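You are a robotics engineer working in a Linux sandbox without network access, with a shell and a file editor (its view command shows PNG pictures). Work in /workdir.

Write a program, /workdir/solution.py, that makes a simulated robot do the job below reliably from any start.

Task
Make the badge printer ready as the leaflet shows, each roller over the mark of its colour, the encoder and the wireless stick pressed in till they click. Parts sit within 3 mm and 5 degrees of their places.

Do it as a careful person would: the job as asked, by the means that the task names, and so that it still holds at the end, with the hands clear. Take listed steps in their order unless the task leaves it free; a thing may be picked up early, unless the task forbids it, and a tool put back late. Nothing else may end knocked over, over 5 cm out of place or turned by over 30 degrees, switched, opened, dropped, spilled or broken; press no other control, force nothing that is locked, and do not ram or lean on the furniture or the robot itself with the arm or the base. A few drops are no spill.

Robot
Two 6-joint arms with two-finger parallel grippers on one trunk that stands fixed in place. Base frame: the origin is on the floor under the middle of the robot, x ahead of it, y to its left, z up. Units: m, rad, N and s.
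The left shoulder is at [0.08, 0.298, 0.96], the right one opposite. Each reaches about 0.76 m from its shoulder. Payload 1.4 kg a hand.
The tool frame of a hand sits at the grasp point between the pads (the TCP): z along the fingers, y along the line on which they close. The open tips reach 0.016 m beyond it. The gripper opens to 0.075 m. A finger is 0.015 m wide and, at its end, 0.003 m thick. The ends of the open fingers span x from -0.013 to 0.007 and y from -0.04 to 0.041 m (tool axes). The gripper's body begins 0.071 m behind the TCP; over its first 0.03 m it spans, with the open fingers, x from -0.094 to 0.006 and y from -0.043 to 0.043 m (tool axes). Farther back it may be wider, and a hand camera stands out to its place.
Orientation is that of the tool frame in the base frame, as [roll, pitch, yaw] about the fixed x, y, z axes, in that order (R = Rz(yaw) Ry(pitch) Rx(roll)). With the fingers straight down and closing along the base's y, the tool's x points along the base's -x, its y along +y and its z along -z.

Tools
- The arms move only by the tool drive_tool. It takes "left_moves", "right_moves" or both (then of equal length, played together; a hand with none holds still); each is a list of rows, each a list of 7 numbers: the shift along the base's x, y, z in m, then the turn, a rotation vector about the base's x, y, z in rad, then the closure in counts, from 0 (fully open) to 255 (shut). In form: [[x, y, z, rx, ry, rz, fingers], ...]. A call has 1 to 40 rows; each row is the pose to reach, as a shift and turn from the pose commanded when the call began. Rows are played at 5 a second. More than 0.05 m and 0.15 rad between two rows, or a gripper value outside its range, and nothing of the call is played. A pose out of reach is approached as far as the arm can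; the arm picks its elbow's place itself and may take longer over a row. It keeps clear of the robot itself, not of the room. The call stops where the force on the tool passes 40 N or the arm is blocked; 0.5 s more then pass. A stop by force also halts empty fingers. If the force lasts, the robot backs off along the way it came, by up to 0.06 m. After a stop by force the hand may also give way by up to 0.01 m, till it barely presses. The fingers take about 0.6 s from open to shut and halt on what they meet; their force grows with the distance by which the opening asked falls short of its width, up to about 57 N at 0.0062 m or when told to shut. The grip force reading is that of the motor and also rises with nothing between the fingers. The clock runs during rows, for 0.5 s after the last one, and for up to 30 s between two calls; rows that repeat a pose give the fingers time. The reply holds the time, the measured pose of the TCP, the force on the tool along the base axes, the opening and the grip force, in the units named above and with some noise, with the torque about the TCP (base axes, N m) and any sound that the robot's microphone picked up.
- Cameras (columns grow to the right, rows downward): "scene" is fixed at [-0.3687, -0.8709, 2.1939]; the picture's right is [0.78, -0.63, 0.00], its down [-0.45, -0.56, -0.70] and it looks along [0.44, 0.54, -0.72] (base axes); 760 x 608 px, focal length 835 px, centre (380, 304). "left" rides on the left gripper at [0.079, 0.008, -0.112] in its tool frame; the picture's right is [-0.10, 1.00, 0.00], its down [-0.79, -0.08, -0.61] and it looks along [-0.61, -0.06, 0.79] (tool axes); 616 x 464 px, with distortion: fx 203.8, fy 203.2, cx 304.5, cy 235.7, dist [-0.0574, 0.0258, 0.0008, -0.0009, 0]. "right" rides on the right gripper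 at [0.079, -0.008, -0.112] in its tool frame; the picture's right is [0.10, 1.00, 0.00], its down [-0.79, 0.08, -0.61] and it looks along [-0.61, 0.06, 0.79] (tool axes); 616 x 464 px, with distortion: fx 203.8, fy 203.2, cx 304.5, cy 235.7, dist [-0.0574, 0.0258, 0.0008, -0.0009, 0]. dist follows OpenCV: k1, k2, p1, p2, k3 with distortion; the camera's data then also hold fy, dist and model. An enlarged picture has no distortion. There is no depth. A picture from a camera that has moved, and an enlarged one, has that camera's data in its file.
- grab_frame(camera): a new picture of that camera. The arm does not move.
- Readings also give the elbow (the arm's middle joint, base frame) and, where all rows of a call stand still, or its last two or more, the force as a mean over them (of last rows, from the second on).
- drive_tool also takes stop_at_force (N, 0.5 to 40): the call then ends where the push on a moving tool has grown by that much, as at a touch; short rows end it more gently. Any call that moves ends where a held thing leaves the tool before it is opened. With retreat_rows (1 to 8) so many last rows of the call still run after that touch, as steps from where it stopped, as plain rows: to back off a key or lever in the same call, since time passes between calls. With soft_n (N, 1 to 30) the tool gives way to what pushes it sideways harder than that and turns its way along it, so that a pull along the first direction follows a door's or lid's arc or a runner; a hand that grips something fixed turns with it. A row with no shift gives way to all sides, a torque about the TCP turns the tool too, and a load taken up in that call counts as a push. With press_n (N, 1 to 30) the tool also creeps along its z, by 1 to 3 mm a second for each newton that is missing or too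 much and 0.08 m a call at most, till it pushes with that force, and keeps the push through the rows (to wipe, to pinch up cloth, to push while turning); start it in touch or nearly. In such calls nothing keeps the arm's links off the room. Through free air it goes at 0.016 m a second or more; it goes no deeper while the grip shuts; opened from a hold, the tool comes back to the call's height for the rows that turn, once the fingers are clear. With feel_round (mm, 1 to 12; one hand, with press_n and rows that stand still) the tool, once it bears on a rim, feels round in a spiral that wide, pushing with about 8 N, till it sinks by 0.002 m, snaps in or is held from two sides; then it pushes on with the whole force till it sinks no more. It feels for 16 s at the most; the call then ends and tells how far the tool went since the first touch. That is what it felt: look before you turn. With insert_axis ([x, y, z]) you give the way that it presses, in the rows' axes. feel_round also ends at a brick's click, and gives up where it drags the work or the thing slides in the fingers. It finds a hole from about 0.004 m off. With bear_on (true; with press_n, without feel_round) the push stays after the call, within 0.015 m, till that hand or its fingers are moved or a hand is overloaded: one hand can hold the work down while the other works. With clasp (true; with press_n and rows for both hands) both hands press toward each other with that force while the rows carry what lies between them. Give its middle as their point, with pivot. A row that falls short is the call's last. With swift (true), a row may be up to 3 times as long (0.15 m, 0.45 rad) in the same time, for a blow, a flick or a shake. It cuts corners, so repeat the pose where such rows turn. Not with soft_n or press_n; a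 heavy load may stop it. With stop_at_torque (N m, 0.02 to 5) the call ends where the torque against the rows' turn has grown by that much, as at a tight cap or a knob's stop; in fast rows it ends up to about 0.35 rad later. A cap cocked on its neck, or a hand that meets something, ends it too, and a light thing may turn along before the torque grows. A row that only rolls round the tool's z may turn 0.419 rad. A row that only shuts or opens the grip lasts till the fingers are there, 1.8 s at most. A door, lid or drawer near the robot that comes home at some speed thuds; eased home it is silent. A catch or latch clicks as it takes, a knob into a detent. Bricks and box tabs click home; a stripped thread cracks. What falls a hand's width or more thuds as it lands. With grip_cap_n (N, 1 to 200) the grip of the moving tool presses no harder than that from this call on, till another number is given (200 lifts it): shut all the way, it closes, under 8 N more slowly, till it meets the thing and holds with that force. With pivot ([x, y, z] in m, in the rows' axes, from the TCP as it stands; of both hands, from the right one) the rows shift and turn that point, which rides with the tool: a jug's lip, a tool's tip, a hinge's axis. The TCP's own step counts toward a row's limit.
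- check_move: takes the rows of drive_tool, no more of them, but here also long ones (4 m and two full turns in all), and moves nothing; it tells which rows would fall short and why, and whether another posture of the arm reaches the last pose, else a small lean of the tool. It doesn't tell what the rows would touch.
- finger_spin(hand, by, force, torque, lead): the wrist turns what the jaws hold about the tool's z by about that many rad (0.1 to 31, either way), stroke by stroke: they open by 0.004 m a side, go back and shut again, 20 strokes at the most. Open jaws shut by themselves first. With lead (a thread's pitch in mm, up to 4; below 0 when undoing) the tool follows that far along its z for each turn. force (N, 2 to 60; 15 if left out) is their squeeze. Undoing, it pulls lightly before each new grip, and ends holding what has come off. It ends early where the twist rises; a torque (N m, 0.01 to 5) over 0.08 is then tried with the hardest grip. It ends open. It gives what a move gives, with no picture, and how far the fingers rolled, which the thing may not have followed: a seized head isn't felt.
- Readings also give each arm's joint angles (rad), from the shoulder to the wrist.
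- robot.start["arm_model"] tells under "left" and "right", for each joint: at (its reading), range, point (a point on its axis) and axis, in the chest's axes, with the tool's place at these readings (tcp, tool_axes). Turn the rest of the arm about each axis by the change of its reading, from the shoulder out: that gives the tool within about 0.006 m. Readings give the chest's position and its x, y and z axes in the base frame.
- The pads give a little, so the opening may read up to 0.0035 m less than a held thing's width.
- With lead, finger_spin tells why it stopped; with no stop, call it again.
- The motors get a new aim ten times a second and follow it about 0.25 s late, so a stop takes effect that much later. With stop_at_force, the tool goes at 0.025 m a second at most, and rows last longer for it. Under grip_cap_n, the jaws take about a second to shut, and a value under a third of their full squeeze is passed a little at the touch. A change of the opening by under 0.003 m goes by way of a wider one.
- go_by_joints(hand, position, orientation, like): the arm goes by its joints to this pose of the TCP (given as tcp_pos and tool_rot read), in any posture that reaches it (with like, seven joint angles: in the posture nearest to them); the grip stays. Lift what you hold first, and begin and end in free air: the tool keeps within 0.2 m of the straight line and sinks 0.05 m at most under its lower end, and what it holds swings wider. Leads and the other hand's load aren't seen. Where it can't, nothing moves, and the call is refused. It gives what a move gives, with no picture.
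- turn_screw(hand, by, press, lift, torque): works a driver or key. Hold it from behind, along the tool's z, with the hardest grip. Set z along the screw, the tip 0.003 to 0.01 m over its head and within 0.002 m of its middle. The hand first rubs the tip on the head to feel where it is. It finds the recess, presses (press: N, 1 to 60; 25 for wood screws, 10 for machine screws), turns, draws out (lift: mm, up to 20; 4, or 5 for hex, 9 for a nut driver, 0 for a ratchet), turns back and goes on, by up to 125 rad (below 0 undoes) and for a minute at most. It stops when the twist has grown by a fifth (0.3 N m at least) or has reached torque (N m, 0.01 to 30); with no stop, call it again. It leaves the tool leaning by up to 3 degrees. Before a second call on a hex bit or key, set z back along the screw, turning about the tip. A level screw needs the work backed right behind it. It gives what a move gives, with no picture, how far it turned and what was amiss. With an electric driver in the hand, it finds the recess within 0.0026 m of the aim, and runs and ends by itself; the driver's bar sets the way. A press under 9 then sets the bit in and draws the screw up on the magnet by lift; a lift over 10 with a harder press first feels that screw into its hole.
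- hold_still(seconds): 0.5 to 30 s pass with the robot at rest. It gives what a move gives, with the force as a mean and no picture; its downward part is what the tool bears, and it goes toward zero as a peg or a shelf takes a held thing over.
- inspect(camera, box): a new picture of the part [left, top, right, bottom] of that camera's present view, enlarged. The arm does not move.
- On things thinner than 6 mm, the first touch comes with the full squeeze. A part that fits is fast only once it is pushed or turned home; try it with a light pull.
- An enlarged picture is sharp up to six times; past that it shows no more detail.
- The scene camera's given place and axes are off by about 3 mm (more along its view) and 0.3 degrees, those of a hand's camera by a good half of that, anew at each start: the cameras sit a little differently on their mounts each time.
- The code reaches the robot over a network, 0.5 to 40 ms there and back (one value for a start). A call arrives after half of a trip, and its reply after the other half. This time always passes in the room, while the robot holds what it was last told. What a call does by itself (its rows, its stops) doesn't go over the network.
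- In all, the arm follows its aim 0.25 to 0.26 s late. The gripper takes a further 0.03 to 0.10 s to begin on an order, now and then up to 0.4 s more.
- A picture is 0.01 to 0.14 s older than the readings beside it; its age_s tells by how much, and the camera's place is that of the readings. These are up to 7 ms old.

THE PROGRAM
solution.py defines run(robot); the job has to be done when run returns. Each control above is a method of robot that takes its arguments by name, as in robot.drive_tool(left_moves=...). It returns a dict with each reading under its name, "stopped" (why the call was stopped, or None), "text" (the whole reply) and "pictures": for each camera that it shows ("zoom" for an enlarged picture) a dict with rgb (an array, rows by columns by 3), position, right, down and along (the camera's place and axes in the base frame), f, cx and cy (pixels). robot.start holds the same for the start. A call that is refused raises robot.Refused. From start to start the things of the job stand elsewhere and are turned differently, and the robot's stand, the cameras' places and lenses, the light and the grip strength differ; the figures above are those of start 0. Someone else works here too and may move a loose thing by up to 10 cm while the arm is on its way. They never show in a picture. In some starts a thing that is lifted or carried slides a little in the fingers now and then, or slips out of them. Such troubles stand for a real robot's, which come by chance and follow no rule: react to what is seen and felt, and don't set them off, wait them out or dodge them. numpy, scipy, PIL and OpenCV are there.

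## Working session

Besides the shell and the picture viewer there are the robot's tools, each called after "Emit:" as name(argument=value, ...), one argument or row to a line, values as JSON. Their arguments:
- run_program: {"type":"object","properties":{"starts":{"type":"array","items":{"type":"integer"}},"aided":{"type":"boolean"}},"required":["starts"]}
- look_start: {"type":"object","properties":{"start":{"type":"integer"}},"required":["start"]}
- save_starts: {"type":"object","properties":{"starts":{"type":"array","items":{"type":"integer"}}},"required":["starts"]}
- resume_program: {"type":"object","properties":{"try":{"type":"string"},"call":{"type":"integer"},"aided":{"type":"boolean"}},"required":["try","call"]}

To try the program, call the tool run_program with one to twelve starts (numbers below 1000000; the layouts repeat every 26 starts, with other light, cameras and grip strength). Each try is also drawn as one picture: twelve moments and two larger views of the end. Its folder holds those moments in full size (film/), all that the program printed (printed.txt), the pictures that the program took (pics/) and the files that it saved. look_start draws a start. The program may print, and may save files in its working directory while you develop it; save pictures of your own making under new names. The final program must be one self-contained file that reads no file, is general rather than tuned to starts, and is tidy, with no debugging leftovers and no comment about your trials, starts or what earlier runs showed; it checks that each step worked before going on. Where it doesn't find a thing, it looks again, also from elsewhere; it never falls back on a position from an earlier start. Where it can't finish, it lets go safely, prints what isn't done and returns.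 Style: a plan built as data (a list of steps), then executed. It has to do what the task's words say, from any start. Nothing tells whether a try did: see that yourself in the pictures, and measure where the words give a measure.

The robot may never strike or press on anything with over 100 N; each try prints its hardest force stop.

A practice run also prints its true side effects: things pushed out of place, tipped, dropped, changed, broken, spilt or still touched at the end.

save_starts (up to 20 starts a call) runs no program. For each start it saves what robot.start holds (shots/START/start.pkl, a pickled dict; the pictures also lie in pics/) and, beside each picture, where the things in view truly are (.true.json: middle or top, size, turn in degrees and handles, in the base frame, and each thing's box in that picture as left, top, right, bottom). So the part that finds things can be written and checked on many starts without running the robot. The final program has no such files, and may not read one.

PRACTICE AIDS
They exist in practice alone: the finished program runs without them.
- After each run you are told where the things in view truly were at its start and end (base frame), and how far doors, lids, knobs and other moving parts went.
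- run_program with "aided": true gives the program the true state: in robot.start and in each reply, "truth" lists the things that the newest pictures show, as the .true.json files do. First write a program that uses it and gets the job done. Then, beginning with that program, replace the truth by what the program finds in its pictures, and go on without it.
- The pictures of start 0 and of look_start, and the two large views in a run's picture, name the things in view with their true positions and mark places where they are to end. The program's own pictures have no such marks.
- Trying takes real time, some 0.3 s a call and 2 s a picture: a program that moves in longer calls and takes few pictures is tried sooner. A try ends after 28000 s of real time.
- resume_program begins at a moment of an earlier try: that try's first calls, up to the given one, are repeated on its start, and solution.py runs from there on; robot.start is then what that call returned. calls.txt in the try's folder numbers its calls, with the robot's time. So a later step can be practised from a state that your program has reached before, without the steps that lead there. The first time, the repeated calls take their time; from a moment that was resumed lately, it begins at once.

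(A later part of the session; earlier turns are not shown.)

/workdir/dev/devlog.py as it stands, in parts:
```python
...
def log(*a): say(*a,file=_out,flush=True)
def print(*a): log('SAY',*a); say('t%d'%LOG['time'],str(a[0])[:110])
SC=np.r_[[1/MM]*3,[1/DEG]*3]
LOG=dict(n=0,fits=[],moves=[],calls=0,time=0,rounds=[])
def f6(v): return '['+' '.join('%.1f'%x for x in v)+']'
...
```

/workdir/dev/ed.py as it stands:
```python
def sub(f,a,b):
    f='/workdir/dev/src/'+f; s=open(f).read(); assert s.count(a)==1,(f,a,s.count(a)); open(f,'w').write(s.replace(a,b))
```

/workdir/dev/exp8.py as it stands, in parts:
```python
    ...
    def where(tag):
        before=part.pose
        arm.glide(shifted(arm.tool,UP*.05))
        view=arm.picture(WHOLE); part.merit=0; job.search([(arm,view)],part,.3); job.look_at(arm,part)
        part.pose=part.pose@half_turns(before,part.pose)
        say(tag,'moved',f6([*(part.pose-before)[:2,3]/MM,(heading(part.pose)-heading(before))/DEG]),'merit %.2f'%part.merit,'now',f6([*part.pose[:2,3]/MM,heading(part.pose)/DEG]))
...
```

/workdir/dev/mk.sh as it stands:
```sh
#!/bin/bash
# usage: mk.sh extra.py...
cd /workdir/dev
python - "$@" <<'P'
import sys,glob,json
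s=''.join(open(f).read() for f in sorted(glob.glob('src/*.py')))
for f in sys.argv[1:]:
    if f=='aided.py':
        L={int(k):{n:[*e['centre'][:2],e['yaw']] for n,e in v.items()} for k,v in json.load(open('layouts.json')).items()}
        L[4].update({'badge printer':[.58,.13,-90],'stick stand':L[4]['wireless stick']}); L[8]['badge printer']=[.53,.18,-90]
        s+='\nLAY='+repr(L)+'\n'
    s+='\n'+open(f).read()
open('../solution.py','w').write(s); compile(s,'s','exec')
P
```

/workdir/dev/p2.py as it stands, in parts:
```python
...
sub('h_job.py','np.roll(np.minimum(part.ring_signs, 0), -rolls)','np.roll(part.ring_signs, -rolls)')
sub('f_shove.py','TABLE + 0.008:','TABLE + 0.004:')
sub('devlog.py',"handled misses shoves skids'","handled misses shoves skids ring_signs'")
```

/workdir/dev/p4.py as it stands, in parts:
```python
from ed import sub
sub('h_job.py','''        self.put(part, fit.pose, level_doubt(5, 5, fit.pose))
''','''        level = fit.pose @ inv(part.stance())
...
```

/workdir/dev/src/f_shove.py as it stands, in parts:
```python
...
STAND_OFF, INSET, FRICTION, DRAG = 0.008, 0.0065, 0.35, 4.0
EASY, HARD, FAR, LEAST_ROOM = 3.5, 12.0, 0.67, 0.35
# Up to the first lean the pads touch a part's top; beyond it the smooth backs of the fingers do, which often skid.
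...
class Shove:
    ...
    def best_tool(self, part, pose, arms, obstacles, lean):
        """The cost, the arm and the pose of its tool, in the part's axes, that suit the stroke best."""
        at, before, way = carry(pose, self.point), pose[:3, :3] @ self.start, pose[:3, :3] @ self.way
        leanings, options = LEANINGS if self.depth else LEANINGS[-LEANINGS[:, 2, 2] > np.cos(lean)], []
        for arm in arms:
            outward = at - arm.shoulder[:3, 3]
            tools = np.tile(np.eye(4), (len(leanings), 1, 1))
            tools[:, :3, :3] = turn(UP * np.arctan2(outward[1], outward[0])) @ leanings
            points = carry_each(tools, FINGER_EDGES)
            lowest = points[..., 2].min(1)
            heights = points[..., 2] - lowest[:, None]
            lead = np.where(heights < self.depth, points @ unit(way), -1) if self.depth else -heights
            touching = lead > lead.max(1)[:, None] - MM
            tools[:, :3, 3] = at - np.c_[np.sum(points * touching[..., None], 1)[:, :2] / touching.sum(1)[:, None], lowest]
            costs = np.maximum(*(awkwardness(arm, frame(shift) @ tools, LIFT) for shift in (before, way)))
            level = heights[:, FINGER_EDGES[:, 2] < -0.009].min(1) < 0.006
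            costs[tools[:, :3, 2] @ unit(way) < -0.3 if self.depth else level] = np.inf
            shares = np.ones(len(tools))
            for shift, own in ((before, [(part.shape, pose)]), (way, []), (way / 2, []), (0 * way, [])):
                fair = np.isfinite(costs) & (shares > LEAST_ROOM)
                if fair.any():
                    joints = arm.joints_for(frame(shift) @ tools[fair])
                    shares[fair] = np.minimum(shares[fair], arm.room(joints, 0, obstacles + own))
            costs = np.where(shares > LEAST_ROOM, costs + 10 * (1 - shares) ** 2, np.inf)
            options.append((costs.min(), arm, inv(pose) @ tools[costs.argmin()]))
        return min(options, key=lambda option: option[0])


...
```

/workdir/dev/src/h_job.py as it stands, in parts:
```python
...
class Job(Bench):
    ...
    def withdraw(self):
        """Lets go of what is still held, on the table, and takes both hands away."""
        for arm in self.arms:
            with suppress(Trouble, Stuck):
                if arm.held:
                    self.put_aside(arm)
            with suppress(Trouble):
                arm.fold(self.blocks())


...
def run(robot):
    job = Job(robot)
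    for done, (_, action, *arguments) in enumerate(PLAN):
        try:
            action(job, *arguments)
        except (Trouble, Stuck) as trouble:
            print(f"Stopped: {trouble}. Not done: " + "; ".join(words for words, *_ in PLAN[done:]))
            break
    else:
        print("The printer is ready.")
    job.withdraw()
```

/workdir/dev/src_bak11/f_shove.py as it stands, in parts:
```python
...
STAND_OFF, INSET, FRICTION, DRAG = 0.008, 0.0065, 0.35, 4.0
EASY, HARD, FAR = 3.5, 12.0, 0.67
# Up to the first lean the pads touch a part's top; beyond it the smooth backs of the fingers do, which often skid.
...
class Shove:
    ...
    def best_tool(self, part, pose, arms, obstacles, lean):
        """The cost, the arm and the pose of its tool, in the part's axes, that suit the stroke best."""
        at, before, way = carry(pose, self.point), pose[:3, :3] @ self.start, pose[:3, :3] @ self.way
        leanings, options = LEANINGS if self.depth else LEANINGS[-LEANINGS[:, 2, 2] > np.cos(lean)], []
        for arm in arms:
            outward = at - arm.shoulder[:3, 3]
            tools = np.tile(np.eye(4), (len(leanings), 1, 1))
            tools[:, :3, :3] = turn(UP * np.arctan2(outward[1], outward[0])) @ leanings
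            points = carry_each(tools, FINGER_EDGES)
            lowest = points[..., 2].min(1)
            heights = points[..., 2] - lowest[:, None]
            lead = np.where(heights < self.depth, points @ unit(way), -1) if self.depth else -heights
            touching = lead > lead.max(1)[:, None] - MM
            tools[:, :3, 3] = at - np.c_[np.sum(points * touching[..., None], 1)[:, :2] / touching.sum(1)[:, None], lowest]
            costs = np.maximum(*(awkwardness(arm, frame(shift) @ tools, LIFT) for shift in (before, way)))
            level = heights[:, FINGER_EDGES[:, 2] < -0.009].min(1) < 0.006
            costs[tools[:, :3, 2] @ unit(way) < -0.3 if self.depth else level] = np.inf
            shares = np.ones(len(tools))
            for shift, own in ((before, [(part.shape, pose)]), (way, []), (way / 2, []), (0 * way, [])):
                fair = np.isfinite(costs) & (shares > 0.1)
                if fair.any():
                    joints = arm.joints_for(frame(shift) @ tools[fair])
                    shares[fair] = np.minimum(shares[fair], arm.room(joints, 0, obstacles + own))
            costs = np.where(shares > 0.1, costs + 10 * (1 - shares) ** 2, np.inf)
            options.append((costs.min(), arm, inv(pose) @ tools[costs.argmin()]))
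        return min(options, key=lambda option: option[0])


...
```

```bash
cd /workdir/dev; python - <<'P'
from ed import sub
sub('f_shove.py','fair = np.isfinite(costs) & (shares > LEAST_ROOM)','fair = np.isfinite(costs) & (shares > 0.1)')
sub('f_shove.py','costs = np.where(shares > LEAST_ROOM, costs + 10 * (1 - shares) ** 2, np.inf)','costs = np.where(shares > 0.1, costs + np.maximum(shares, 0.1) ** -2 - 1, np.inf)')
sub('f_shove.py','EASY, HARD, FAR, LEAST_ROOM = 3.5, 12.0, 0.67, 0.35','EASY, HARD, FAR = 3.5, 12.0, 0.67')
P
./mk.sh devlog.py; (timeout 560 python t58.py 11 encoder 1 2 3 > o1.txt 2>&1 &) ; timeout 560 sh -c "python t58.py 11 encoder 4 5 6" > o2.txt 2>&1; sleep 20; cat o1.txt o2.txt; cat src/c_vision.py
```

```text
seed 1
  at [0.69 0.33] 51 top [ 0.  0. 20.] [ 5. 30.] tilt 34 [ 2. 71. 32. 46.  5. 41.] room 0.55 27s
  at [0.69 0.36] 51 top [-6.  0. 20.] [11. 69.] tilt 32 [  5.  68.  40.  46. -18. -92.] room 0.41 12s
  at [0.7  0.43] 48 side [-10.   9.   8.] [ 17. -15.] tilt 50 [ 23.  76.  41.  24.  28. -66.] room 1.00 3s
  end [0.71 0.42] 80 L7.9 w30 t50d/b34>t50d/b102 up2 + L1.4 w18 t20d/b51>t20d/b46 up2 5s
seed 2
  at [0.69 0.33] 51 top [ 0.  0. 20.] [ 5. 30.] tilt 36 [ 3. 70. 32. 41.  8. 42.] room 0.37 43s
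  at [0.69 0.36] 49 top [ 0.  0. 20.] [ 6. 29.] tilt 32 [  5.  71.  32.  47. -16. -91.] room 0.56 22s
  at [0.7  0.39] 53 top [ 0. -3. 20.] [-28.  64.] tilt 30 [ 12.  77.  23.  49.   1. -91.] room 0.49 13s
  end [0.67 0.45] 57 L6.8 w30 t55d/b39>t55d/b106 up2 + L1.5 w18 t25d/b54>t25d/b57 up2 5s
seed 3
  at [0.69 0.33] 51 top [ 0.  0. 20.] [ 5. 30.] tilt 36 [ 2. 69. 36. 40.  8. 42.] room 0.37 37s
  at [0.69 0.36] 51 top [-8.  0. 20.] [11. 69.] tilt 32 [  4.  67.  39.  45. -16. -91.] room 0.41 16s
  at [0.7  0.43] 52 top [ 0. -3. 20.] [-55.  44.] tilt 42 [ 16.  69.  42.  27.   2. -62.] room 0.73 3s
  end [0.64 0.47] 51 L5.8 w34 t35d/b41>t35d/b75 up2 skew 5s
seed 4
  at [0.68 0.33] 51 top [ 0.  0. 20.] [ 5. 30.] tilt 34 [ 3. 70. 32. 47.  7. 42.] room 0.44 41s
  at [0.69 0.36] 49 top [ 0.  0. 20.] [ 6. 29.] tilt 30 [  6.  70.  32.  53. -16. -91.] room 0.68 30s
  at [0.69 0.39] 48 top [ 0. -3. 20.] [-22.  66.] tilt 36 [ 8. 74. 23. 49.  7. 42.] room 1.00 9s
  end [0.68 0.46] 48 L7.8 w35 t50d/b39>t50d/b102 up2 skew + L1.4 w18 t20d/b51>t20d/b46 up2 5s
seed 5
  at [0.69 0.33] 51 top [ 0.  0. 20.] [ 5. 30.] tilt 36 [ 2. 69. 33. 42.  9. 44.] room 0.37 37s
  at [0.69 0.35] 48 top [ 0.  0. 20.] [ 6. 29.] tilt 32 [  5.  68.  37.  47. -15. -90.] room 0.41 27s
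  at [0.69 0.38] 42 top [ 0. -3. 20.] [-15.  68.] tilt 32 [  7.  72.  28.  51. -15. -90.] room 0.56 8s
  end [0.68 0.45] 45 L8.0 w35 t55d/b44>t55d/b106 up2 skew + L1.5 w18 t25d/b54>t25d/b57 up2 6s
seed 6
  at [0.69 0.33] 51 top [ 0.  0. 20.] [ 5. 30.] tilt 34 [ 2. 71. 30. 44.  8. 40.] room 0.55 27s
  at [0.69 0.36] 52 top [-6.  0. 20.] [10. 69.] tilt 32 [  5.  67.  40.  44. -15. -93.] room 0.41 9s
  at [0.7  0.43] 53 top [ 0. -3. 20.] [-56.  42.] tilt 42 [ 16.  70.  40.  27.   3. -63.] room 1.00 2s
  end [0.65 0.47] 55 L6.4 w30 t55d/b38>t55d/b106 up2 + L1.4 w18 t20d/b51>t20d/b46 up2 3s


# ---------------------------------------------------------------- fitting shapes to pictures

def tint(colours):
    """The hue and saturation of colours, whatever their brightness."""
    logs = np.log(colours + np.float32(6))
    return logs - logs.mean(-1, keepdims=True)


PAINT_TINTS = np.nan_to_num(tint(PAINT_RGB * 110))


def likeness(tints, paints, lenience=1.0):
    """How well tints suit paints, from 0 to 1; gloss and shade may weaken a tint."""
    wanted = PAINT_TINTS[paints]
    size = norm(wanted, axis=-1)
    share = np.clip(np.sum(tints * wanted, -1) / (size ** 2 + 1e-6), 0.5, 1.25)
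    return 1 / (1 + (norm(tints - share[..., None] * wanted, axis=-1) / (0.26 + 0.1 * size) / lenience) ** 4)


def table_tint(rgb):
    """The commonest tint in the brighter half of a picture."""
    colours = cv2.blur(rgb, (5, 5))[::6, ::6].reshape(-1, 3).astype(np.float32)
    tints = tint(colours[colours.sum(1) >= np.median(colours.sum(1))])
    best = np.median(tints, 0)
    for width in (0.1, 0.05, 0.03):
        best = np.average(tints, 0, np.exp(-0.5 * np.sum((tints - best) ** 2, 1) / width ** 2) + 1e-9)
    return best


class View:
    """A picture without distortion, the pose of its camera, and the tint that grey has in it."""

    def __init__(self, picture, pose=None, grey=None):
        self.rgb = picture["rgb"]
        self.grey = table_tint(self.rgb) if grey is None else grey
        self.f = picture["f"]
        self.centre = np.array([picture["cx"], picture["cy"]]) - 0.5
        self.size = np.array(self.rgb.shape[1::-1])
        self.pose = camera_pose(picture) if pose is None else pose
        self.soft = cv2.GaussianBlur(self.rgb.astype(np.float32), (0, 0), 0.6)

    def project(self, points):
        """Pixels and depths of points."""
        local = (points - self.pose[:3, 3]) @ self.pose[:3, :3]
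        depth = local[..., 2]
        return self.f * local[..., :2] / np.maximum(depth, 1e-4)[..., None] + self.centre, depth

    def rays(self, pixels):
        return unit(np.c_[(pixels - self.centre) / self.f, np.ones(len(pixels))]) @ self.pose[:3, :3].T

    def holds(self, pixels, margin=0):
        return np.all((pixels > margin) & (pixels < self.size - 1 - margin), -1)

    def sample(self, pixels):
        grid = pixels.reshape(len(pixels), -1, 2).astype(np.float32)
        colours = cv2.remap(self.soft, grid, None, cv2.INTER_LINEAR, borderMode=cv2.BORDER_REPLICATE)
        return colours.reshape(pixels.shape[:-1] + (3,))


def camera_pose(picture):
    u, _, v = np.linalg.svd(np.array([picture["right"], picture["down"], picture["along"]]).T)
    return frame(picture["position"], u @ v)


class Strokes:
    """The short pieces of a shape's edges that a view should show."""

    def __init__(self, view, shape, pose, others=(), length=14.0, most=700):
        self.view = view
        eye = view.pose[:3, 3]
        e = shape.edges
        a, b = carry(pose, e[:, :3]), carry(pose, e[:, 3:6])
        n1, n2 = e[:, 6:9] @ pose[:3, :3].T, e[:, 9:12] @ pose[:3, :3].T
        facing1, facing2 = np.sum(n1 * (eye - a), 1) > 0, np.sum(n2 * (eye - a), 1) > 0
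        contour = facing1 != facing2
        (pa, da), (pb, db) = view.project(a), view.project(b)
        keep = contour | (facing1 & facing2 & (e[:, 12] == 0) & (e[:, 13] < 0.7 * MM))
        keep &= (np.minimum(da, db) > 0.02) & (view.holds(pa) | view.holds(pb))
        keep &= norm(pb - pa, axis=1) > 1.5
        keep = np.flatnonzero(keep)
        pixels = norm(pb - pa, axis=1)[keep]
        length = max(length, pixels.sum() / (2 * most))
        counts = np.maximum(np.round(pixels / length), 1).astype(int)
        index = np.repeat(keep, counts)
        parts = np.repeat(counts, counts)
        share = (np.arange(len(index)) - np.repeat(np.cumsum(counts) - counts, counts) + 0.5) / parts
        points = a[index] + share[:, None] * (b - a)[index]
        tangent = unit((pb - pa)[index])
        normal = np.c_[-tangent[:, 1], tangent[:, 0]]
        at = view.project(points)[0]
        rays = view.rays(np.r_[at, at + 0.4 * normal, at - 0.4 * normal])
        distance, face, paint = (x.reshape((3, len(at)) + x.shape[1:])
                                 for x in cast([(shape, pose), *others], eye, rays))
        own = norm(points - eye, axis=1)
        slack = 0.3 * MM + 4 * own / view.f
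        seam = (paint[1] == paint[2]) & (np.sum(face[1] * face[2], 1) > 0.93)
        seam &= np.abs(np.minimum(distance[1], 9) - np.minimum(distance[2], 9)) < slack
        shown = (distance[0] > own - 0.3 * MM) & ~seam & view.holds(at, 3)

        sides = n1[index] + n2[index]
        outward = unit(np.cross((b - a)[index], points - eye))
        outward *= np.sign(np.sum(outward * sides, 1))[:, None]
        rounding = np.where(contour[index, None], outward - sides, unit(sides) - sides)
        points = points + rounding * (e[index, 13] * (e[index, 12] == 0))[:, None]
        shade = 0.55 + 0.45 * np.clip(face[..., 2], 0, 1)
        colour = PAINT_RGB[paint] * shade[..., None]
        step = np.nan_to_num((colour[1] - colour[2]) / (colour[1] + colour[2]).mean(1, keepdims=True))

        self.points, self.tangent, self.normal = points[shown], tangent[shown], normal[shown]
        self.step = step[shown]
        self.paints, self.known = paint[1:, shown], np.isfinite(distance[1:, shown])
        self.length = (norm(pb - pa, axis=1)[index] / parts)[shown]
        self.weight = np.clip(self.length / length, 0.2, 1.0)
        self.at, depth = view.project(self.points)
        # How each stroke moves in the picture for a nudge of the shape in its own axes.
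        rows = np.zeros((len(depth), 2, 3))
        rows[:, 0, 0] = rows[:, 1, 1] = view.f
        rows[:, :, 2] = view.centre - self.at
        rows = rows / depth[:, None, None] @ view.pose[:3, :3].T @ pose[:3, :3]
        local = carry(inv(pose), self.points)
        self.flow = np.concatenate([rows, np.cross(local[:, None], rows)], 2)
        self.slopes = np.einsum("nk,nkj->nj", self.normal, self.flow)

    def edges(self, reach, keep=5):
        """Offsets and strengths (0 to 1) of the best edges across each stroke."""
        if not len(self.at):
            return np.zeros((2, 0, keep))
        across = np.arange(-reach - 2, reach + 3)
        along = np.linspace(-0.42, 0.42, 7) * self.length[:, None]
        grid = (self.at[:, None, None] + across[None, :, None, None] * self.normal[:, None, None]
                + along[:, None, :, None] * self.tangent[:, None, None])
        profile = self.view.sample(grid).mean(2)
        change = profile[:, 2:] - profile[:, :-2]
        size = norm(change, axis=2) + 1e-6
        left, middle, right = size[:, :-2], size[:, 1:-1], size[:, 2:]
        peak = (middle > left) & (middle >= right)
        place = across[2:-2] + 0.5 * (left - right) / np.minimum(left - 2 * middle + right, -1e-6)
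        contrast = middle / (profile[:, 2:-2].mean(2) + 25)
        agreement = np.einsum("nkc,nc->nk", change[:, 1:-1], unit(self.step)) / middle
        trust = np.clip(norm(self.step, axis=1) / 0.5, 0, 0.92)[:, None]
        strength = peak * contrast ** 2 / (contrast ** 2 + 0.07 ** 2)
        strength *= 1 - trust + trust * np.clip((agreement - 0.1) / 0.65, 0, 1)
        tints = np.pad(tint(profile) - self.view.grey, ((0, 0), (1, 1), (0, 0)), "edge")
        for side, paints, known in zip((tints[:, 6:], tints[:, :-6]), self.paints, self.known):
            strength[known] *= 0.15 + 0.85 * likeness(side[known], paints[known, None])
        best = np.argsort(-strength, 1)[:, :keep]
        return np.take_along_axis(np.where(peak, place, 0), best, 1), np.take_along_axis(strength, best, 1)


class Fit:
    """A fitted pose, what the pictures tell about it, and the share of edges that were seen."""

    def __init__(self, pose, information=None, quality=0.0, count=0.0):
        self.pose, self.quality, self.count = pose, quality, count
        self.information = np.zeros((6, 6)) if information is None else information
        self.merit = quality * count / (count + 3)


def settle(steps, slopes, weight, places, strengths, mean, precision, widths):
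    """Improves several guesses of a nudge at once, pulling strokes onto the nearest edges."""
    for width in widths:
        miss = places - (steps @ slopes.T)[:, :, None]
        likely = strengths * np.exp(-0.5 * (miss / width) ** 2)
        total = likely.sum(2) + 0.12
        pull = weight / total / max(width, 0.8) ** 2
        share = likely.sum(2) * pull
        information = np.einsum("hn,ni,nj->hij", share, slopes, slopes, optimize=True)
        push = ((likely * places).sum(2) * pull) @ slopes + 4 * precision @ mean
        steps = np.linalg.solve(information + 4 * precision, push[..., None])[..., 0]
    away = steps - mean
    score = np.log(total / 0.12) @ weight - 2 * np.einsum("hi,ij,hj->h", away, precision, away)
    return steps, score, information, np.minimum(likely.sum(2), 1)


def align(views, shape, prior, covariance, others=(), start=None, rounds=3, guesses=1500):
    """Fits a shape to the edges in some views, from a prior pose with its covariance."""
    random = np.random.default_rng(0)
    covariance = covariance + spread(0.01, 0.002)
    precision = inv(covariance)
    root = np.linalg.cholesky(covariance)
    fit = Fit(prior if start is None else start)
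    for left in range(rounds - 1, -1, -1):
        strokes = [Strokes(view, shape, fit.pose, others) for view in views]
        slopes = np.concatenate([s.slopes for s in strokes])
        weight = np.concatenate([s.weight for s in strokes])
        if len(slopes) < 6:
            return Fit(fit.pose)
        scale = (0.12, 0.4, 1.0)[min(left, 2)]
        scatter = scale * np.percentile(norm(slopes @ root, axis=1), 75)
        reach = int(np.clip(3 * scatter + 3, 4, 45))
        places, strengths = np.concatenate([s.edges(reach, 4 + reach // 8) for s in strokes], 1)
        steps = np.zeros((1, 6))
        width = np.clip(scatter / 3, 1.2, 5.0)
        if left and scatter > 1.0:
            bins = np.arange(-reach, reach + 1)
            table = (strengths[:, None] * np.exp(-0.5 * ((places[:, None] - bins[:, None]) / width) ** 2)).max(2)
            tried = random.normal(size=(guesses, 6)) @ root.T * scale
            cells = np.clip(np.round(tried @ slopes.T).astype(int) + reach, 0, 2 * reach)
            order = np.argsort(-table[np.arange(len(slopes)), cells] @ weight)
            steps = np.r_[steps, tried[order[:15]]]
        widths = np.r_[np.geomspace(width, 0.8, 6), 0.8]
        steps, score, information, seen = settle(
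            steps, slopes, weight, places, strengths, offset(fit.pose, prior), precision, widths)
        best = score.argmax()
        fit = Fit(fit.pose @ nudge(steps[best]), information[best] / 4,
                  seen[best] @ weight / weight.sum(), seen[best] @ weight)
    return fit


def align_widely(views, shape, prior, covariance, others):
    """Like align, for a doubt so wide that it takes several starts."""
    starts = np.random.default_rng(0).multivariate_normal(np.zeros(6), covariance, 14)
    return max((align(views, shape, prior, covariance, others, start=prior @ nudge(start), rounds=4) for start in starts),
               key=lambda fit: fit.merit)
```

```bash
cd /workdir/dev; python - <<'P'
from ed import sub
sub('h_job.py','''        except (Trouble, Stuck) as trouble:
            print(f"Stopped: {trouble}. Not done: "''','''        except Exception as reason:
            print(f"Stopped: {reason}. Not done: "''')
sub('h_job.py','''            with suppress(Trouble, Stuck):
                if arm.held:''','''            with suppress(Exception):
                if arm.held:''')
s=open('devlog.py').read()
s=s.replace("def print(*a): log('SAY',*a);","def print(*a):\n    if str(a[0]).startswith('Stopped'): log(traceback.format_exc()); say(traceback.format_exc()[-400:])\n    log('SAY',*a);")
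open('devlog.py','w').write(s)
P
./mk.sh devlog.py; timeout 280 python fake.py 3 | tail -5
```

```text
  File "/workdir/solution.py", line 2206, in persist
    raise Stuck("too many attempts have failed")
Stuck: too many attempts have failed

t7617 Stopped: too many attempts have failed. Not done: lay the weight on the cards; put the lid on the hopper; stan
```

Emit:
run_program(
  starts=[97,219,163,164,160,171],
)

```text
start 97: the program ran to its end; ended at 839 s after 405 calls; force stops 0; side effects: none; picture: runs/040_start97/film.png
truly, at the start (base frame, m): feed roller middle [0.29, 0.409, 0.757], turned -69.0 degrees; cleaning roller middle [0.273, 0.454, 0.757], turned -69.0 degrees; ribbon cassette middle [0.306, 0.658, 0.754], turned 107.0 degrees; printer hood middle [0.626, 0.676, 0.78], turned -15.0 degrees; card hopper middle [0.509, -0.021, 0.766], turned -53.0 degrees; blank card stack middle [0.292, -0.004, 0.75], turned 136.0 degrees; card weight middle [0.329, -0.129, 0.75], turned -119.0 degrees; hopper lid middle [0.315, 0.124, 0.751], turned -45.0 degrees; card catcher middle [0.738, -0.051, 0.754], turned -77.0 degrees; card encoder middle [0.518, 0.529, 0.75], turned 133.0 degrees; wireless stick middle [0.339, 0.297, 0.769], turned -90.0 degrees; roller rest middle [0.282, 0.431, 0.752], turned -69.0 degrees; stick stand middle [0.339, 0.297, 0.749], turned -90.0 degrees; badge printer middle [0.48, 0.28, 0.79], turned -90.0 degrees
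truly, at the end (base frame, m): feed roller middle [0.481, 0.306, 0.815], turned -90.0 degrees; cleaning roller middle [0.48, 0.254, 0.815], turned -90.0 degrees; ribbon cassette middle [0.48, 0.28, 0.843], turned -90.0 degrees; printer hood middle [0.48, 0.28, 0.842], turned -90.0 degrees; card hopper middle [0.48, 0.149, 0.828], turned -90.0 degrees; blank card stack middle [0.481, 0.15, 0.816], turned 90.0 degrees; card weight middle [0.481, 0.15, 0.836], turned -89.0 degrees; hopper lid middle [0.48, 0.15, 0.859], turned -90.0 degrees; card catcher middle [0.48, 0.41, 0.816], turned -89.0 degrees; card encoder middle [0.48, 0.28, 0.812], turned -91.0 degrees; wireless stick middle [0.431, 0.41, 0.821], turned -93.0 degrees; roller rest middle [0.284, 0.433, 0.752], turned -69.0 degrees; stick stand middle [0.338, 0.297, 0.749], turned -90.0 degrees; badge printer middle [0.48, 0.28, 0.79], turned -90.0 degrees
t453 hopper: it has been moved
t834 The printer is ready.

start 219: the program ran to its end; ended at 896 s after 423 calls; force stops 0; side effects: none; picture: runs/040_start219/film.png
truly, at the start (base frame, m): feed roller middle [0.439, 0.416, 0.757], turned -97.0 degrees; cleaning roller middle [0.445, 0.464, 0.757], turned -97.0 degrees; ribbon cassette middle [0.42, 0.267, 0.754], turned -31.0 degrees; printer hood middle [0.406, 0.604, 0.78], turned -121.0 degrees; card hopper middle [0.431, -0.27, 0.766], turned -169.0 degrees; blank card stack middle [0.594, -0.031, 0.75], turned -3.0 degrees; card weight middle [0.597, -0.149, 0.75], turned 60.0 degrees; hopper lid middle [0.382, 0.046, 0.751], turned 42.0 degrees; card catcher middle [0.419, -0.144, 0.754], turned 55.0 degrees; card encoder middle [0.686, 0.33, 0.75], turned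 -39.0 degrees; wireless stick middle [0.408, 0.171, 0.769], turned -85.0 degrees; stick stand middle [0.408, 0.171, 0.749], turned -85.0 degrees; badge printer middle [0.58, 0.23, 0.79], turned -90.0 degrees; roller rest middle [0.442, 0.44, 0.752], turned -97.0 degrees
truly, at the end (base frame, m): feed roller middle [0.581, 0.256, 0.815], turned -90.0 degrees; cleaning roller middle [0.581, 0.203, 0.815], turned -90.0 degrees; ribbon cassette middle [0.581, 0.23, 0.843], turned -90.0 degrees; printer hood middle [0.58, 0.23, 0.842], turned -90.0 degrees; card hopper middle [0.58, 0.099, 0.828], turned -90.0 degrees; blank card stack middle [0.579, 0.099, 0.816], turned 90.0 degrees; card weight middle [0.58, 0.099, 0.836], turned 90.0 degrees; hopper lid middle [0.58, 0.098, 0.859], turned 90.0 degrees; card catcher middle [0.58, 0.36, 0.816], turned 91.0 degrees; wireless stick middle [0.531, 0.36, 0.821], turned -89.0 degrees; roller rest middle [0.444, 0.442, 0.752], turned -97.0 degrees; stick stand middle [0.41, 0.171, 0.749], turned -85.0 degrees
t671 card weight: it slipped out of the fingers
t891 The printer is ready.

start 163: the program ran to its end; ended at 921 s after 453 calls; force stops 0; side effects: none; picture: runs/040_start163/film.png
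truly, at the start (base frame, m): feed roller middle [0.431, 0.06, 0.757], turned -116.0 degrees; cleaning roller middle [0.452, 0.103, 0.757], turned -116.0 degrees; ribbon cassette middle [0.486, 0.288, 0.754], turned -27.0 degrees; printer hood middle [0.664, 0.257, 0.78], turned -90.0 degrees; card hopper middle [0.388, -0.383, 0.766], turned -63.0 degrees; blank card stack middle [0.716, -0.174, 0.75], turned -98.0 degrees; card weight middle [0.52, -0.39, 0.75], turned -15.0 degrees; hopper lid middle [0.424, -0.235, 0.751], turned 84.0 degrees; card catcher middle [0.653, -0.386, 0.754], turned 151.0 degrees; card encoder middle [0.569, -0.293, 0.75], turned 157.0 degrees; wireless stick middle [0.468, -0.107, 0.769], turned -89.0 degrees; stick stand middle [0.468, -0.107, 0.749], turned -89.0 degrees; badge printer middle [0.58, -0.07, 0.79], turned -90.0 degrees; roller rest middle [0.441, 0.081, 0.752], turned -116.0 degrees
truly, at the end (base frame, m): feed roller middle [0.581, -0.044, 0.815], turned -90.0 degrees; cleaning roller middle [0.581, -0.096, 0.815], turned -90.0 degrees; ribbon cassette middle [0.58, -0.07, 0.843], turned -90.0 degrees; printer hood middle [0.58, -0.071, 0.842], turned -90.0 degrees; card hopper middle [0.58, -0.202, 0.828], turned -90.0 degrees; blank card stack middle [0.581, -0.202, 0.816], turned -90.0 degrees; card weight middle [0.581, -0.202, 0.836], turned -90.0 degrees; hopper lid middle [0.581, -0.201, 0.859], turned 90.0 degrees; card catcher middle [0.58, 0.06, 0.816], turned -90.0 degrees; wireless stick middle [0.531, 0.06, 0.821], turned -89.0 degrees
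t912 The printer is ready.

start 164: the program ran to its end; ended at 741 s after 346 calls; force stops 0; side effects: none; picture: runs/040_start164/film.png
truly, at the start (base frame, m): feed roller middle [0.34, 0.247, 0.757], turned -119.0 degrees; cleaning roller middle [0.363, 0.289, 0.757], turned -119.0 degrees; ribbon cassette middle [0.361, 0.505, 0.754], turned -145.0 degrees; printer hood middle [0.584, 0.48, 0.78], turned -72.0 degrees; card hopper middle [0.525, -0.152, 0.766], turned -26.0 degrees; blank card stack middle [0.793, -0.162, 0.75], turned -61.0 degrees; card weight middle [0.401, -0.257, 0.75], turned 28.0 degrees; hopper lid middle [0.32, -0.008, 0.751], turned 163.0 degrees; card catcher middle [0.62, -0.267, 0.754], turned -1.0 degrees; card encoder middle [0.483, 0.471, 0.75], turned -65.0 degrees; wireless stick middle [0.39, 0.131, 0.769], turned -85.0 degrees; stick stand middle [0.39, 0.131, 0.749], turned -85.0 degrees; roller rest middle [0.351, 0.268, 0.752], turned -119.0 degrees; badge printer middle [0.53, 0.18, 0.79], turned -90.0 degrees
truly, at the end (base frame, m): feed roller middle [0.531, 0.205, 0.815], turned -90.0 degrees; cleaning roller middle [0.53, 0.154, 0.815], turned -90.0 degrees; ribbon cassette middle [0.53, 0.18, 0.843], turned -90.0 degrees; printer hood middle [0.53, 0.179, 0.842], turned -90.0 degrees; card hopper middle [0.53, 0.049, 0.828], turned -89.0 degrees; blank card stack middle [0.53, 0.05, 0.816], turned 91.0 degrees; card weight middle [0.531, 0.049, 0.836], turned 90.0 degrees; hopper lid middle [0.53, 0.049, 0.859], turned -89.0 degrees; card catcher middle [0.53, 0.309, 0.816], turned 90.0 degrees; card encoder middle [0.53, 0.18, 0.812], turned -89.0 degrees; wireless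 stick middle [0.481, 0.31, 0.821], turned 93.0 degrees; roller rest middle [0.353, 0.268, 0.752], turned -119.0 degrees
t734 The printer is ready.

start 160: the program ran to its end; ended at 753 s after 371 calls; force stops 0; side effects: none; picture: runs/040_start160/film.png
truly, at the start (base frame, m): feed roller middle [0.369, 0.271, 0.757], turned -100.0 degrees; cleaning roller middle [0.377, 0.318, 0.757], turned -100.0 degrees; ribbon cassette middle [0.408, 0.469, 0.754], turned 43.0 degrees; printer hood middle [0.584, 0.481, 0.78], turned 7.0 degrees; card hopper middle [0.562, -0.212, 0.766], turned -149.0 degrees; blank card stack middle [0.417, -0.25, 0.75], turned -14.0 degrees; card weight middle [0.478, -0.339, 0.75], turned 179.0 degrees; hopper lid middle [0.402, -0.11, 0.751], turned -40.0 degrees; card catcher middle [0.599, -0.377, 0.754], turned -26.0 degrees; card encoder middle [0.589, 0.376, 0.75], turned -80.0 degrees; wireless stick middle [0.467, -0.004, 0.769], turned -72.0 degrees; roller rest middle [0.373, 0.294, 0.752], turned -100.0 degrees; stick stand middle [0.467, -0.004, 0.749], turned -72.0 degrees; badge printer middle [0.58, 0.13, 0.79], turned -90.0 degrees
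truly, at the end (base frame, m): feed roller middle [0.579, 0.156, 0.815], turned -90.0 degrees; cleaning roller middle [0.581, 0.103, 0.815], turned -90.0 degrees; ribbon cassette middle [0.58, 0.13, 0.843], turned 90.0 degrees; printer hood middle [0.581, 0.129, 0.842], turned -90.0 degrees; card hopper middle [0.58, -0.001, 0.828], turned -90.0 degrees; blank card stack middle [0.58, -0.002, 0.816], turned 90.0 degrees; card weight middle [0.58, -0.001, 0.836], turned -90.0 degrees; hopper lid middle [0.579, -0.002, 0.859], turned -90.0 degrees; card catcher middle [0.581, 0.26, 0.816], turned -90.0 degrees; card encoder middle [0.58, 0.13, 0.812], turned -90.0 degrees; wireless stick middle [0.532, 0.26, 0.821], turned -91.0 degrees; roller rest middle [0.374, 0.295, 0.752], turned -101.0 degrees
t748 The printer is ready.

start 171: the program ran to its end; ended at 1224 s after 498 calls; force stops 0; side effects: none; picture: runs/040_start171/film.png
truly, at the start (base frame, m): feed roller middle [0.485, 0.172, 0.757], turned -55.0 degrees; cleaning roller middle [0.457, 0.211, 0.757], turned -55.0 degrees; ribbon cassette middle [0.577, 0.404, 0.754], turned -160.0 degrees; printer hood middle [0.816, 0.411, 0.78], turned -123.0 degrees; card hopper middle [0.435, -0.266, 0.766], turned 54.0 degrees; blank card stack middle [0.567, -0.206, 0.75], turned -156.0 degrees; card weight middle [0.568, -0.329, 0.75], turned -68.0 degrees; hopper lid middle [0.459, -0.048, 0.751], turned 10.0 degrees; card catcher middle [0.809, -0.269, 0.754], turned -60.0 degrees; card encoder middle [0.438, 0.324, 0.75], turned 73.0 degrees; wireless stick middle [0.488, 0.052, 0.769], turned -86.0 degrees; roller rest middle [0.471, 0.191, 0.752], turned -55.0 degrees
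truly, at the end (base frame, m): feed roller middle [0.631, 0.106, 0.815], turned -90.0 degrees; cleaning roller middle [0.63, 0.054, 0.815], turned -90.0 degrees; ribbon cassette middle [0.63, 0.08, 0.843], turned -89.0 degrees; printer hood middle [0.631, 0.08, 0.842], turned 90.0 degrees; card hopper middle [0.631, -0.052, 0.828], turned 90.0 degrees; blank card stack middle [0.816, -0.196, 0.75], turned -12.0 degrees; card weight middle [0.568, -0.329, 0.75], turned -68.0 degrees; hopper lid middle [0.459, -0.048, 0.751], turned 10.0 degrees; card catcher middle [0.836, -0.307, 0.754], turned -62.0 degrees; card encoder middle [0.63, 0.08, 0.812], turned 90.0 degrees; wireless stick middle [0.488, 0.052, 0.769], turned -86.0 degrees; roller rest middle [0.47, 0.193, 0.752], turned -55.0 degrees
t219 regrasp ribbon cassette
t546 card stack: it slipped out of the fingers
t646 card stack: the fingers missed it
(most recent call last):
  File "solution.py", line 2261, in run
    action(job, *arguments)
    ~~~~~~^^^^^^^^^^^^^^^^^
  File "solution.py", line 2228, in fit
    self.persist(self.parts[name], self.advance)
    ~~~~~~~~~~~~^^^^^^^^^^^^^^^^^^^^^^^^^^^^^^^^
  File "solution.py", line 2206, in persist
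    raise Stuck("too many attempts have failed")
<run_path>.Stuck: too many attempts have failed

t1215 Stopped: too many attempts have failed. Not done: put the blank cards into the hopper; lay the weight on the c
```

```bash
cd /workdir/runs; grep -a -E "PLAN|RELEASE|SAY|DONE|SHOVE|!!|FOUND|ROUND" 040_start171/log.txt | cut -c1-260
```

```text
ROUND [5, 6, 7, 8] prin1.00 leaf0.72 rest0.62 stan0.69 cass0.61 hood0.71 stac0.65 weig0.66 catc0.75
ROUND [9, 10, 11, 12] prin1.00 leaf0.72 rest0.72 stan0.73 enco0.64 cass0.61 hood0.71 hopp0.72 stac0.76 weig0.66 lid0.77 catc0.75
PLAN feed roller left cost1.3 w22 gap 39 tilt40d q[-25  38  95  22 -35 -54] -> tilt40d q[-22  55  51  34 -14 -17] to [630.0 103.3 813.4]  c20 0.6s
RELEASE cost0.8 gap29 drop0.003 at[626.9 103.9 -0.4] wanted [630.0 103.3 -0.7]
DONE feed roller True [0.2 0.2 0.1 -0.0 0.0 0.3] t109
PLAN cleaning roller left cost1.6 w16 gap 34 tilt40d q[-24  31 109  15 -34 -53] -> tilt40d q[-28  58  44  39 -18 -22] to [627.6 51.9 813.8]  c50 0.2s
RELEASE cost1.0 gap17 drop0.0 at[627.5 51.8 -0.4] wanted [627.6 51.9 -0.4]
DONE cleaning roller True [-0.1 -0.4 -0.1 0.0 -0.0 0.0] t146
PLAN encoder left cost2.9 w18 gap 36 tilt40d q[  9  24 126  -8  16  20] -> tilt40d q[-25  57  46  38 -16 -20] to [627.9 77.8 800.9]  c71 0.1s
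RELEASE cost1.5 gap19 drop0.003 at[627.8 77.8 179.6] wanted [627.9 77.8 179.6]
   !! ['heard: snap']
DONE encoder True [0.1 0.0 -0.0 -0.0 0.0 -0.1] t199
PLAN ribbon cassette left cost4.0 w29 gap 47 tilt50d q[23 59 58 66 49 95] -> tilt50d q[-31  54  50  28 -23 -22] to [627.9 77.8 828.0]  c99 1.1s
RELEASE cost3.7 gap38 dropNone at[555.2 351.5 180.0] wanted [627.9 77.8 179.6]
PLAN ribbon cassette left cost4.8 w29 gap 47 tilt35d q[14 44 86 14  8 12] -> tilt35d q[-19  54  43  47 -11 -16] to [627.6 78.1 828.3]  c116 1.2s
RELEASE cost1.8 gap38 drop0.003 at[627.6 78.5 179.7] wanted [627.6 78.1 179.6]
DONE ribbon cassette True [-0.1 0.1 -0.4 0.0 0.0 0.6] t290
PLAN hood left cost11.7 w25 gap 43 skew-39/0 tilt75d q[  5  78  32  -7 -12  -4] -> tilt75d q[26 61 63  3 65 35] to [655.2 401.5 740.0]  c145 1.0s
RELEASE cost1.8 gap22 dropNone at[655.2 401.5 45.0] wanted [655.2 401.5 45.0]
PLAN hood left cost1.5 w56 gap 74 tilt45d q[  4  57  49  35 -28 -33] -> tilt45d q[-25  49  51  35 -18 -19] to [626.6 78.5 798.5]  c164 0.5s
RELEASE cost0.9 gap64 drop0.0 at[626.4 78.5 -0.3] wanted [626.6 78.5 -0.3]
DONE hood True [0.1 0.2 -0.4 0.0 -0.0 0.0] t373
PLAN hopper right cost2.4 w2 gap 19 tilt40d q[  9  17 127   3  26  38] -> tilt40d q[22 54 48 38 13 18] to [625.8 -52.4 798.2]  c185 0.7s
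RELEASE cost0.5 gap10 drop0.0 at[625.3 -52.8 179.7] wanted [625.8 -52.4 179.7]
DONE hopper True [-0.5 0.1 -0.2 0.0 -0.0 -0.1] t434
PLAN card stack right cost7.5 w54 gap 72 tilt40d q[  8  43  90   6 -11 -11] -> tilt50u q[ 31  66  54  68  48 -76] to [530.2 -223.5 783.0] STAND c217 33.0s
RELEASE cost0.5 gap62 dropNone at[530.2 -223.5 -157.5] wanted [530.2 -223.5 -157.5]
PLAN card stack right cost3.9 w54 gap 72 tilt5u q[ 18  53  58  67   4 -94] -> tilt85d q[  7  71  40   8 -82 -30] to [625.6 -53.1 843.5]  c237 26.2s
RELEASE cost3.9 gap62 drop0.042 at[625.6 -53.2 179.6] wanted [625.6 -53.1 179.5]
   !! ['heard: thud', 'stopped in row 22 (right hand): the held thing left the tool; the commanded pose is now the measured one']
SAY card stack: it slipped out of the fingers
ROUND [90, 91, 92, 93] prin1.00 leaf0.72 rest0.58 stan0.45 stac0.60 weig0.60 lid0.45 catc0.76
ROUND [94, 95, 96, 97] prin1.00 leaf0.72 rest0.78 stan0.74 stac0.60 weig0.60 lid0.72 catc0.76
FOUND printer [625.5 78.1 -0.2], leaflet [905.2 80.4 5.2], roller rest [465.6 191.3 35.1], stick stand [482.5 51.8 4.5], feed roller [625.9 104.2 0.1], cleaning roller [625.4 51.7 -0.2], encoder [625.5 78.1 179.7], ribbon cassette [625.7 77.9 -179.6], hood [62
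PLAN card stack right cost14.1 w61 gap 75 skew-17/0 tilt55d q[ 7 83 19 21  1  3] -> tilt35u q[ 24  57  54  68  34 -88] to [555.2 -251.8 783.0] STAND c264 79.9s
SAY card stack: the fingers missed it
ROUND [100, 101, 102, 103] prin1.00 leaf0.72 rest0.66 stan0.45 stac0.67 weig0.63 lid0.45 catc0.74
ROUND [104, 105, 106, 107] prin1.00 leaf0.72 rest0.80 stan0.72 stac0.67 weig0.63 lid0.76 catc0.74
FOUND printer [626.0 77.9 -0.1], leaflet [905.7 80.6 5.3], roller rest [465.9 190.8 35.1], stick stand [483.1 51.2 4.7], feed roller [626.3 104.0 0.2], cleaning roller [626.0 51.5 -0.1], encoder [626.0 77.9 179.8], ribbon cassette [626.2 77.8 -179.5], hood [62
SHOVE none
SHOVE card stack right top from [824.5 -198.3 72.1] to [757.5 -206.9 82.0] at [0.0 36.5 20.0] tilt62 [   8.   81.   35.    0.  -14. -102.] c291 1s
SHOVED [827.5 -199.2 72.1]
SHOVE none
SHOVE card stack right top from [827.5 -199.2 72.1] to [760.6 -207.8 82.0] at [0.0 36.5 20.0] tilt62 [   8.   84.   31.    2.  -15. -101.] c308 1s
SHOVED [826.7 -199.0 72.5]
SHOVE none
SHOVE card stack right top from [826.7 -199.0 72.5] to [759.8 -208.1 82.4] at [0.0 36.5 20.0] tilt62 [   8.   84.   32.    1.  -15. -101.] c324 1s
SHOVED [825.3 -198.6 73.2]
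SHOVE none
SHOVE card stack right top from [825.3 -198.6 73.2] to [758.5 -208.4 83.1] at [0.0 36.5 20.0] tilt62 [   8.   83.   33.    1.  -15. -101.] c337 1s
SHOVED [824.6 -198.4 73.4]
SHOVE none
SHOVE card stack right top from [824.6 -198.4 73.4] to [757.8 -208.4 83.2] at [0.0 36.5 20.0] tilt62 [   8.   83.   34.    0.  -15. -101.] c351 1s
SHOVED [823.5 -198.5 73.6]
SHOVE none
SHOVE card stack right top from [823.5 -198.5 73.6] to [756.8 -208.9 83.5] at [0.0 36.5 20.0] tilt62 [   8.   82.   34.   -0.  -15. -101.] c364 1s
SHOVED [823.3 -198.8 73.8]
SHOVE none
SHOVE card stack right top from [823.3 -198.8 73.8] to [756.6 -209.3 83.7] at [0.0 36.5 20.0] tilt62 [   8.   82.   35.   -0.  -15. -101.] c380 1s
SHOVED [821.1 -197.6 74.2]
SHOVE none
SHOVE card stack right top from [821.1 -197.6 74.2] to [754.5 -208.6 84.0] at [0.0 36.5 20.0] tilt62 [   9.   81.   36.   -1.  -15. -101.] c393 1s
SHOVED [820.3 -198.0 74.7]
SHOVE none
SHOVE card stack right top from [820.3 -198.0 74.7] to [753.8 -209.5 84.6] at [0.0 36.5 20.0] tilt62 [   9.   81.   37.   -1.  -15. -101.] c405 1s
SHOVED [819.3 -198.1 75.0]
SHOVE none
SHOVE card stack right top from [819.3 -198.1 75.0] to [752.8 -210.1 84.9] at [0.0 36.5 20.0] tilt62 [   8.   81.   38.   -2.  -15. -101.] c417 1s
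SHOVED [818.2 -198.3 75.3]
SHOVE none
SHOVE card stack right top from [818.2 -198.3 75.3] to [751.8 -210.5 85.2] at [0.0 36.5 20.0] tilt62 [   8.   80.   39.   -2.  -15. -101.] c430 1s
SHOVED [816.8 -198.8 75.8]
SHOVE none
SHOVE card stack right top from [816.8 -198.8 75.8] to [750.5 -211.7 85.7] at [0.0 36.5 20.0] tilt62 [   8.   80.   40.   -3.  -15. -101.] c443 1s
SHOVED [815.2 -198.8 76.2]
SHOVE none
SHOVE card stack right top from [815.2 -198.8 76.2] to [749.1 -212.2 86.1] at [0.0 36.5 20.0] tilt62 [   8.   80.   41.   -4.  -15. -101.] c457 1s
SHOVED [814.1 -198.0 76.4]
SHOVE none
SHOVE card stack right top from [814.1 -198.0 76.4] to [748.0 -211.6 86.3] at [0.0 36.5 20.0] tilt62 [   9.   79.   41.   -4.  -15. -101.] c469 1s
SHOVED [812.0 -197.9 77.3]
SHOVE none
SHOVE card stack right top from [812.0 -197.9 77.3] to [746.1 -212.4 87.2] at [0.0 36.5 20.0] tilt62 [   9.   79.   43.   -5.  -15. -101.] c484 1s
SHOVED [810.3 -198.4 77.6]
SAY Stopped: too many attempts have failed. Not done: put the blank cards into the hopper; lay the weight on the cards; put the lid on the hopper; stand the catcher in its place; press the wireless stick in till it clicks
```

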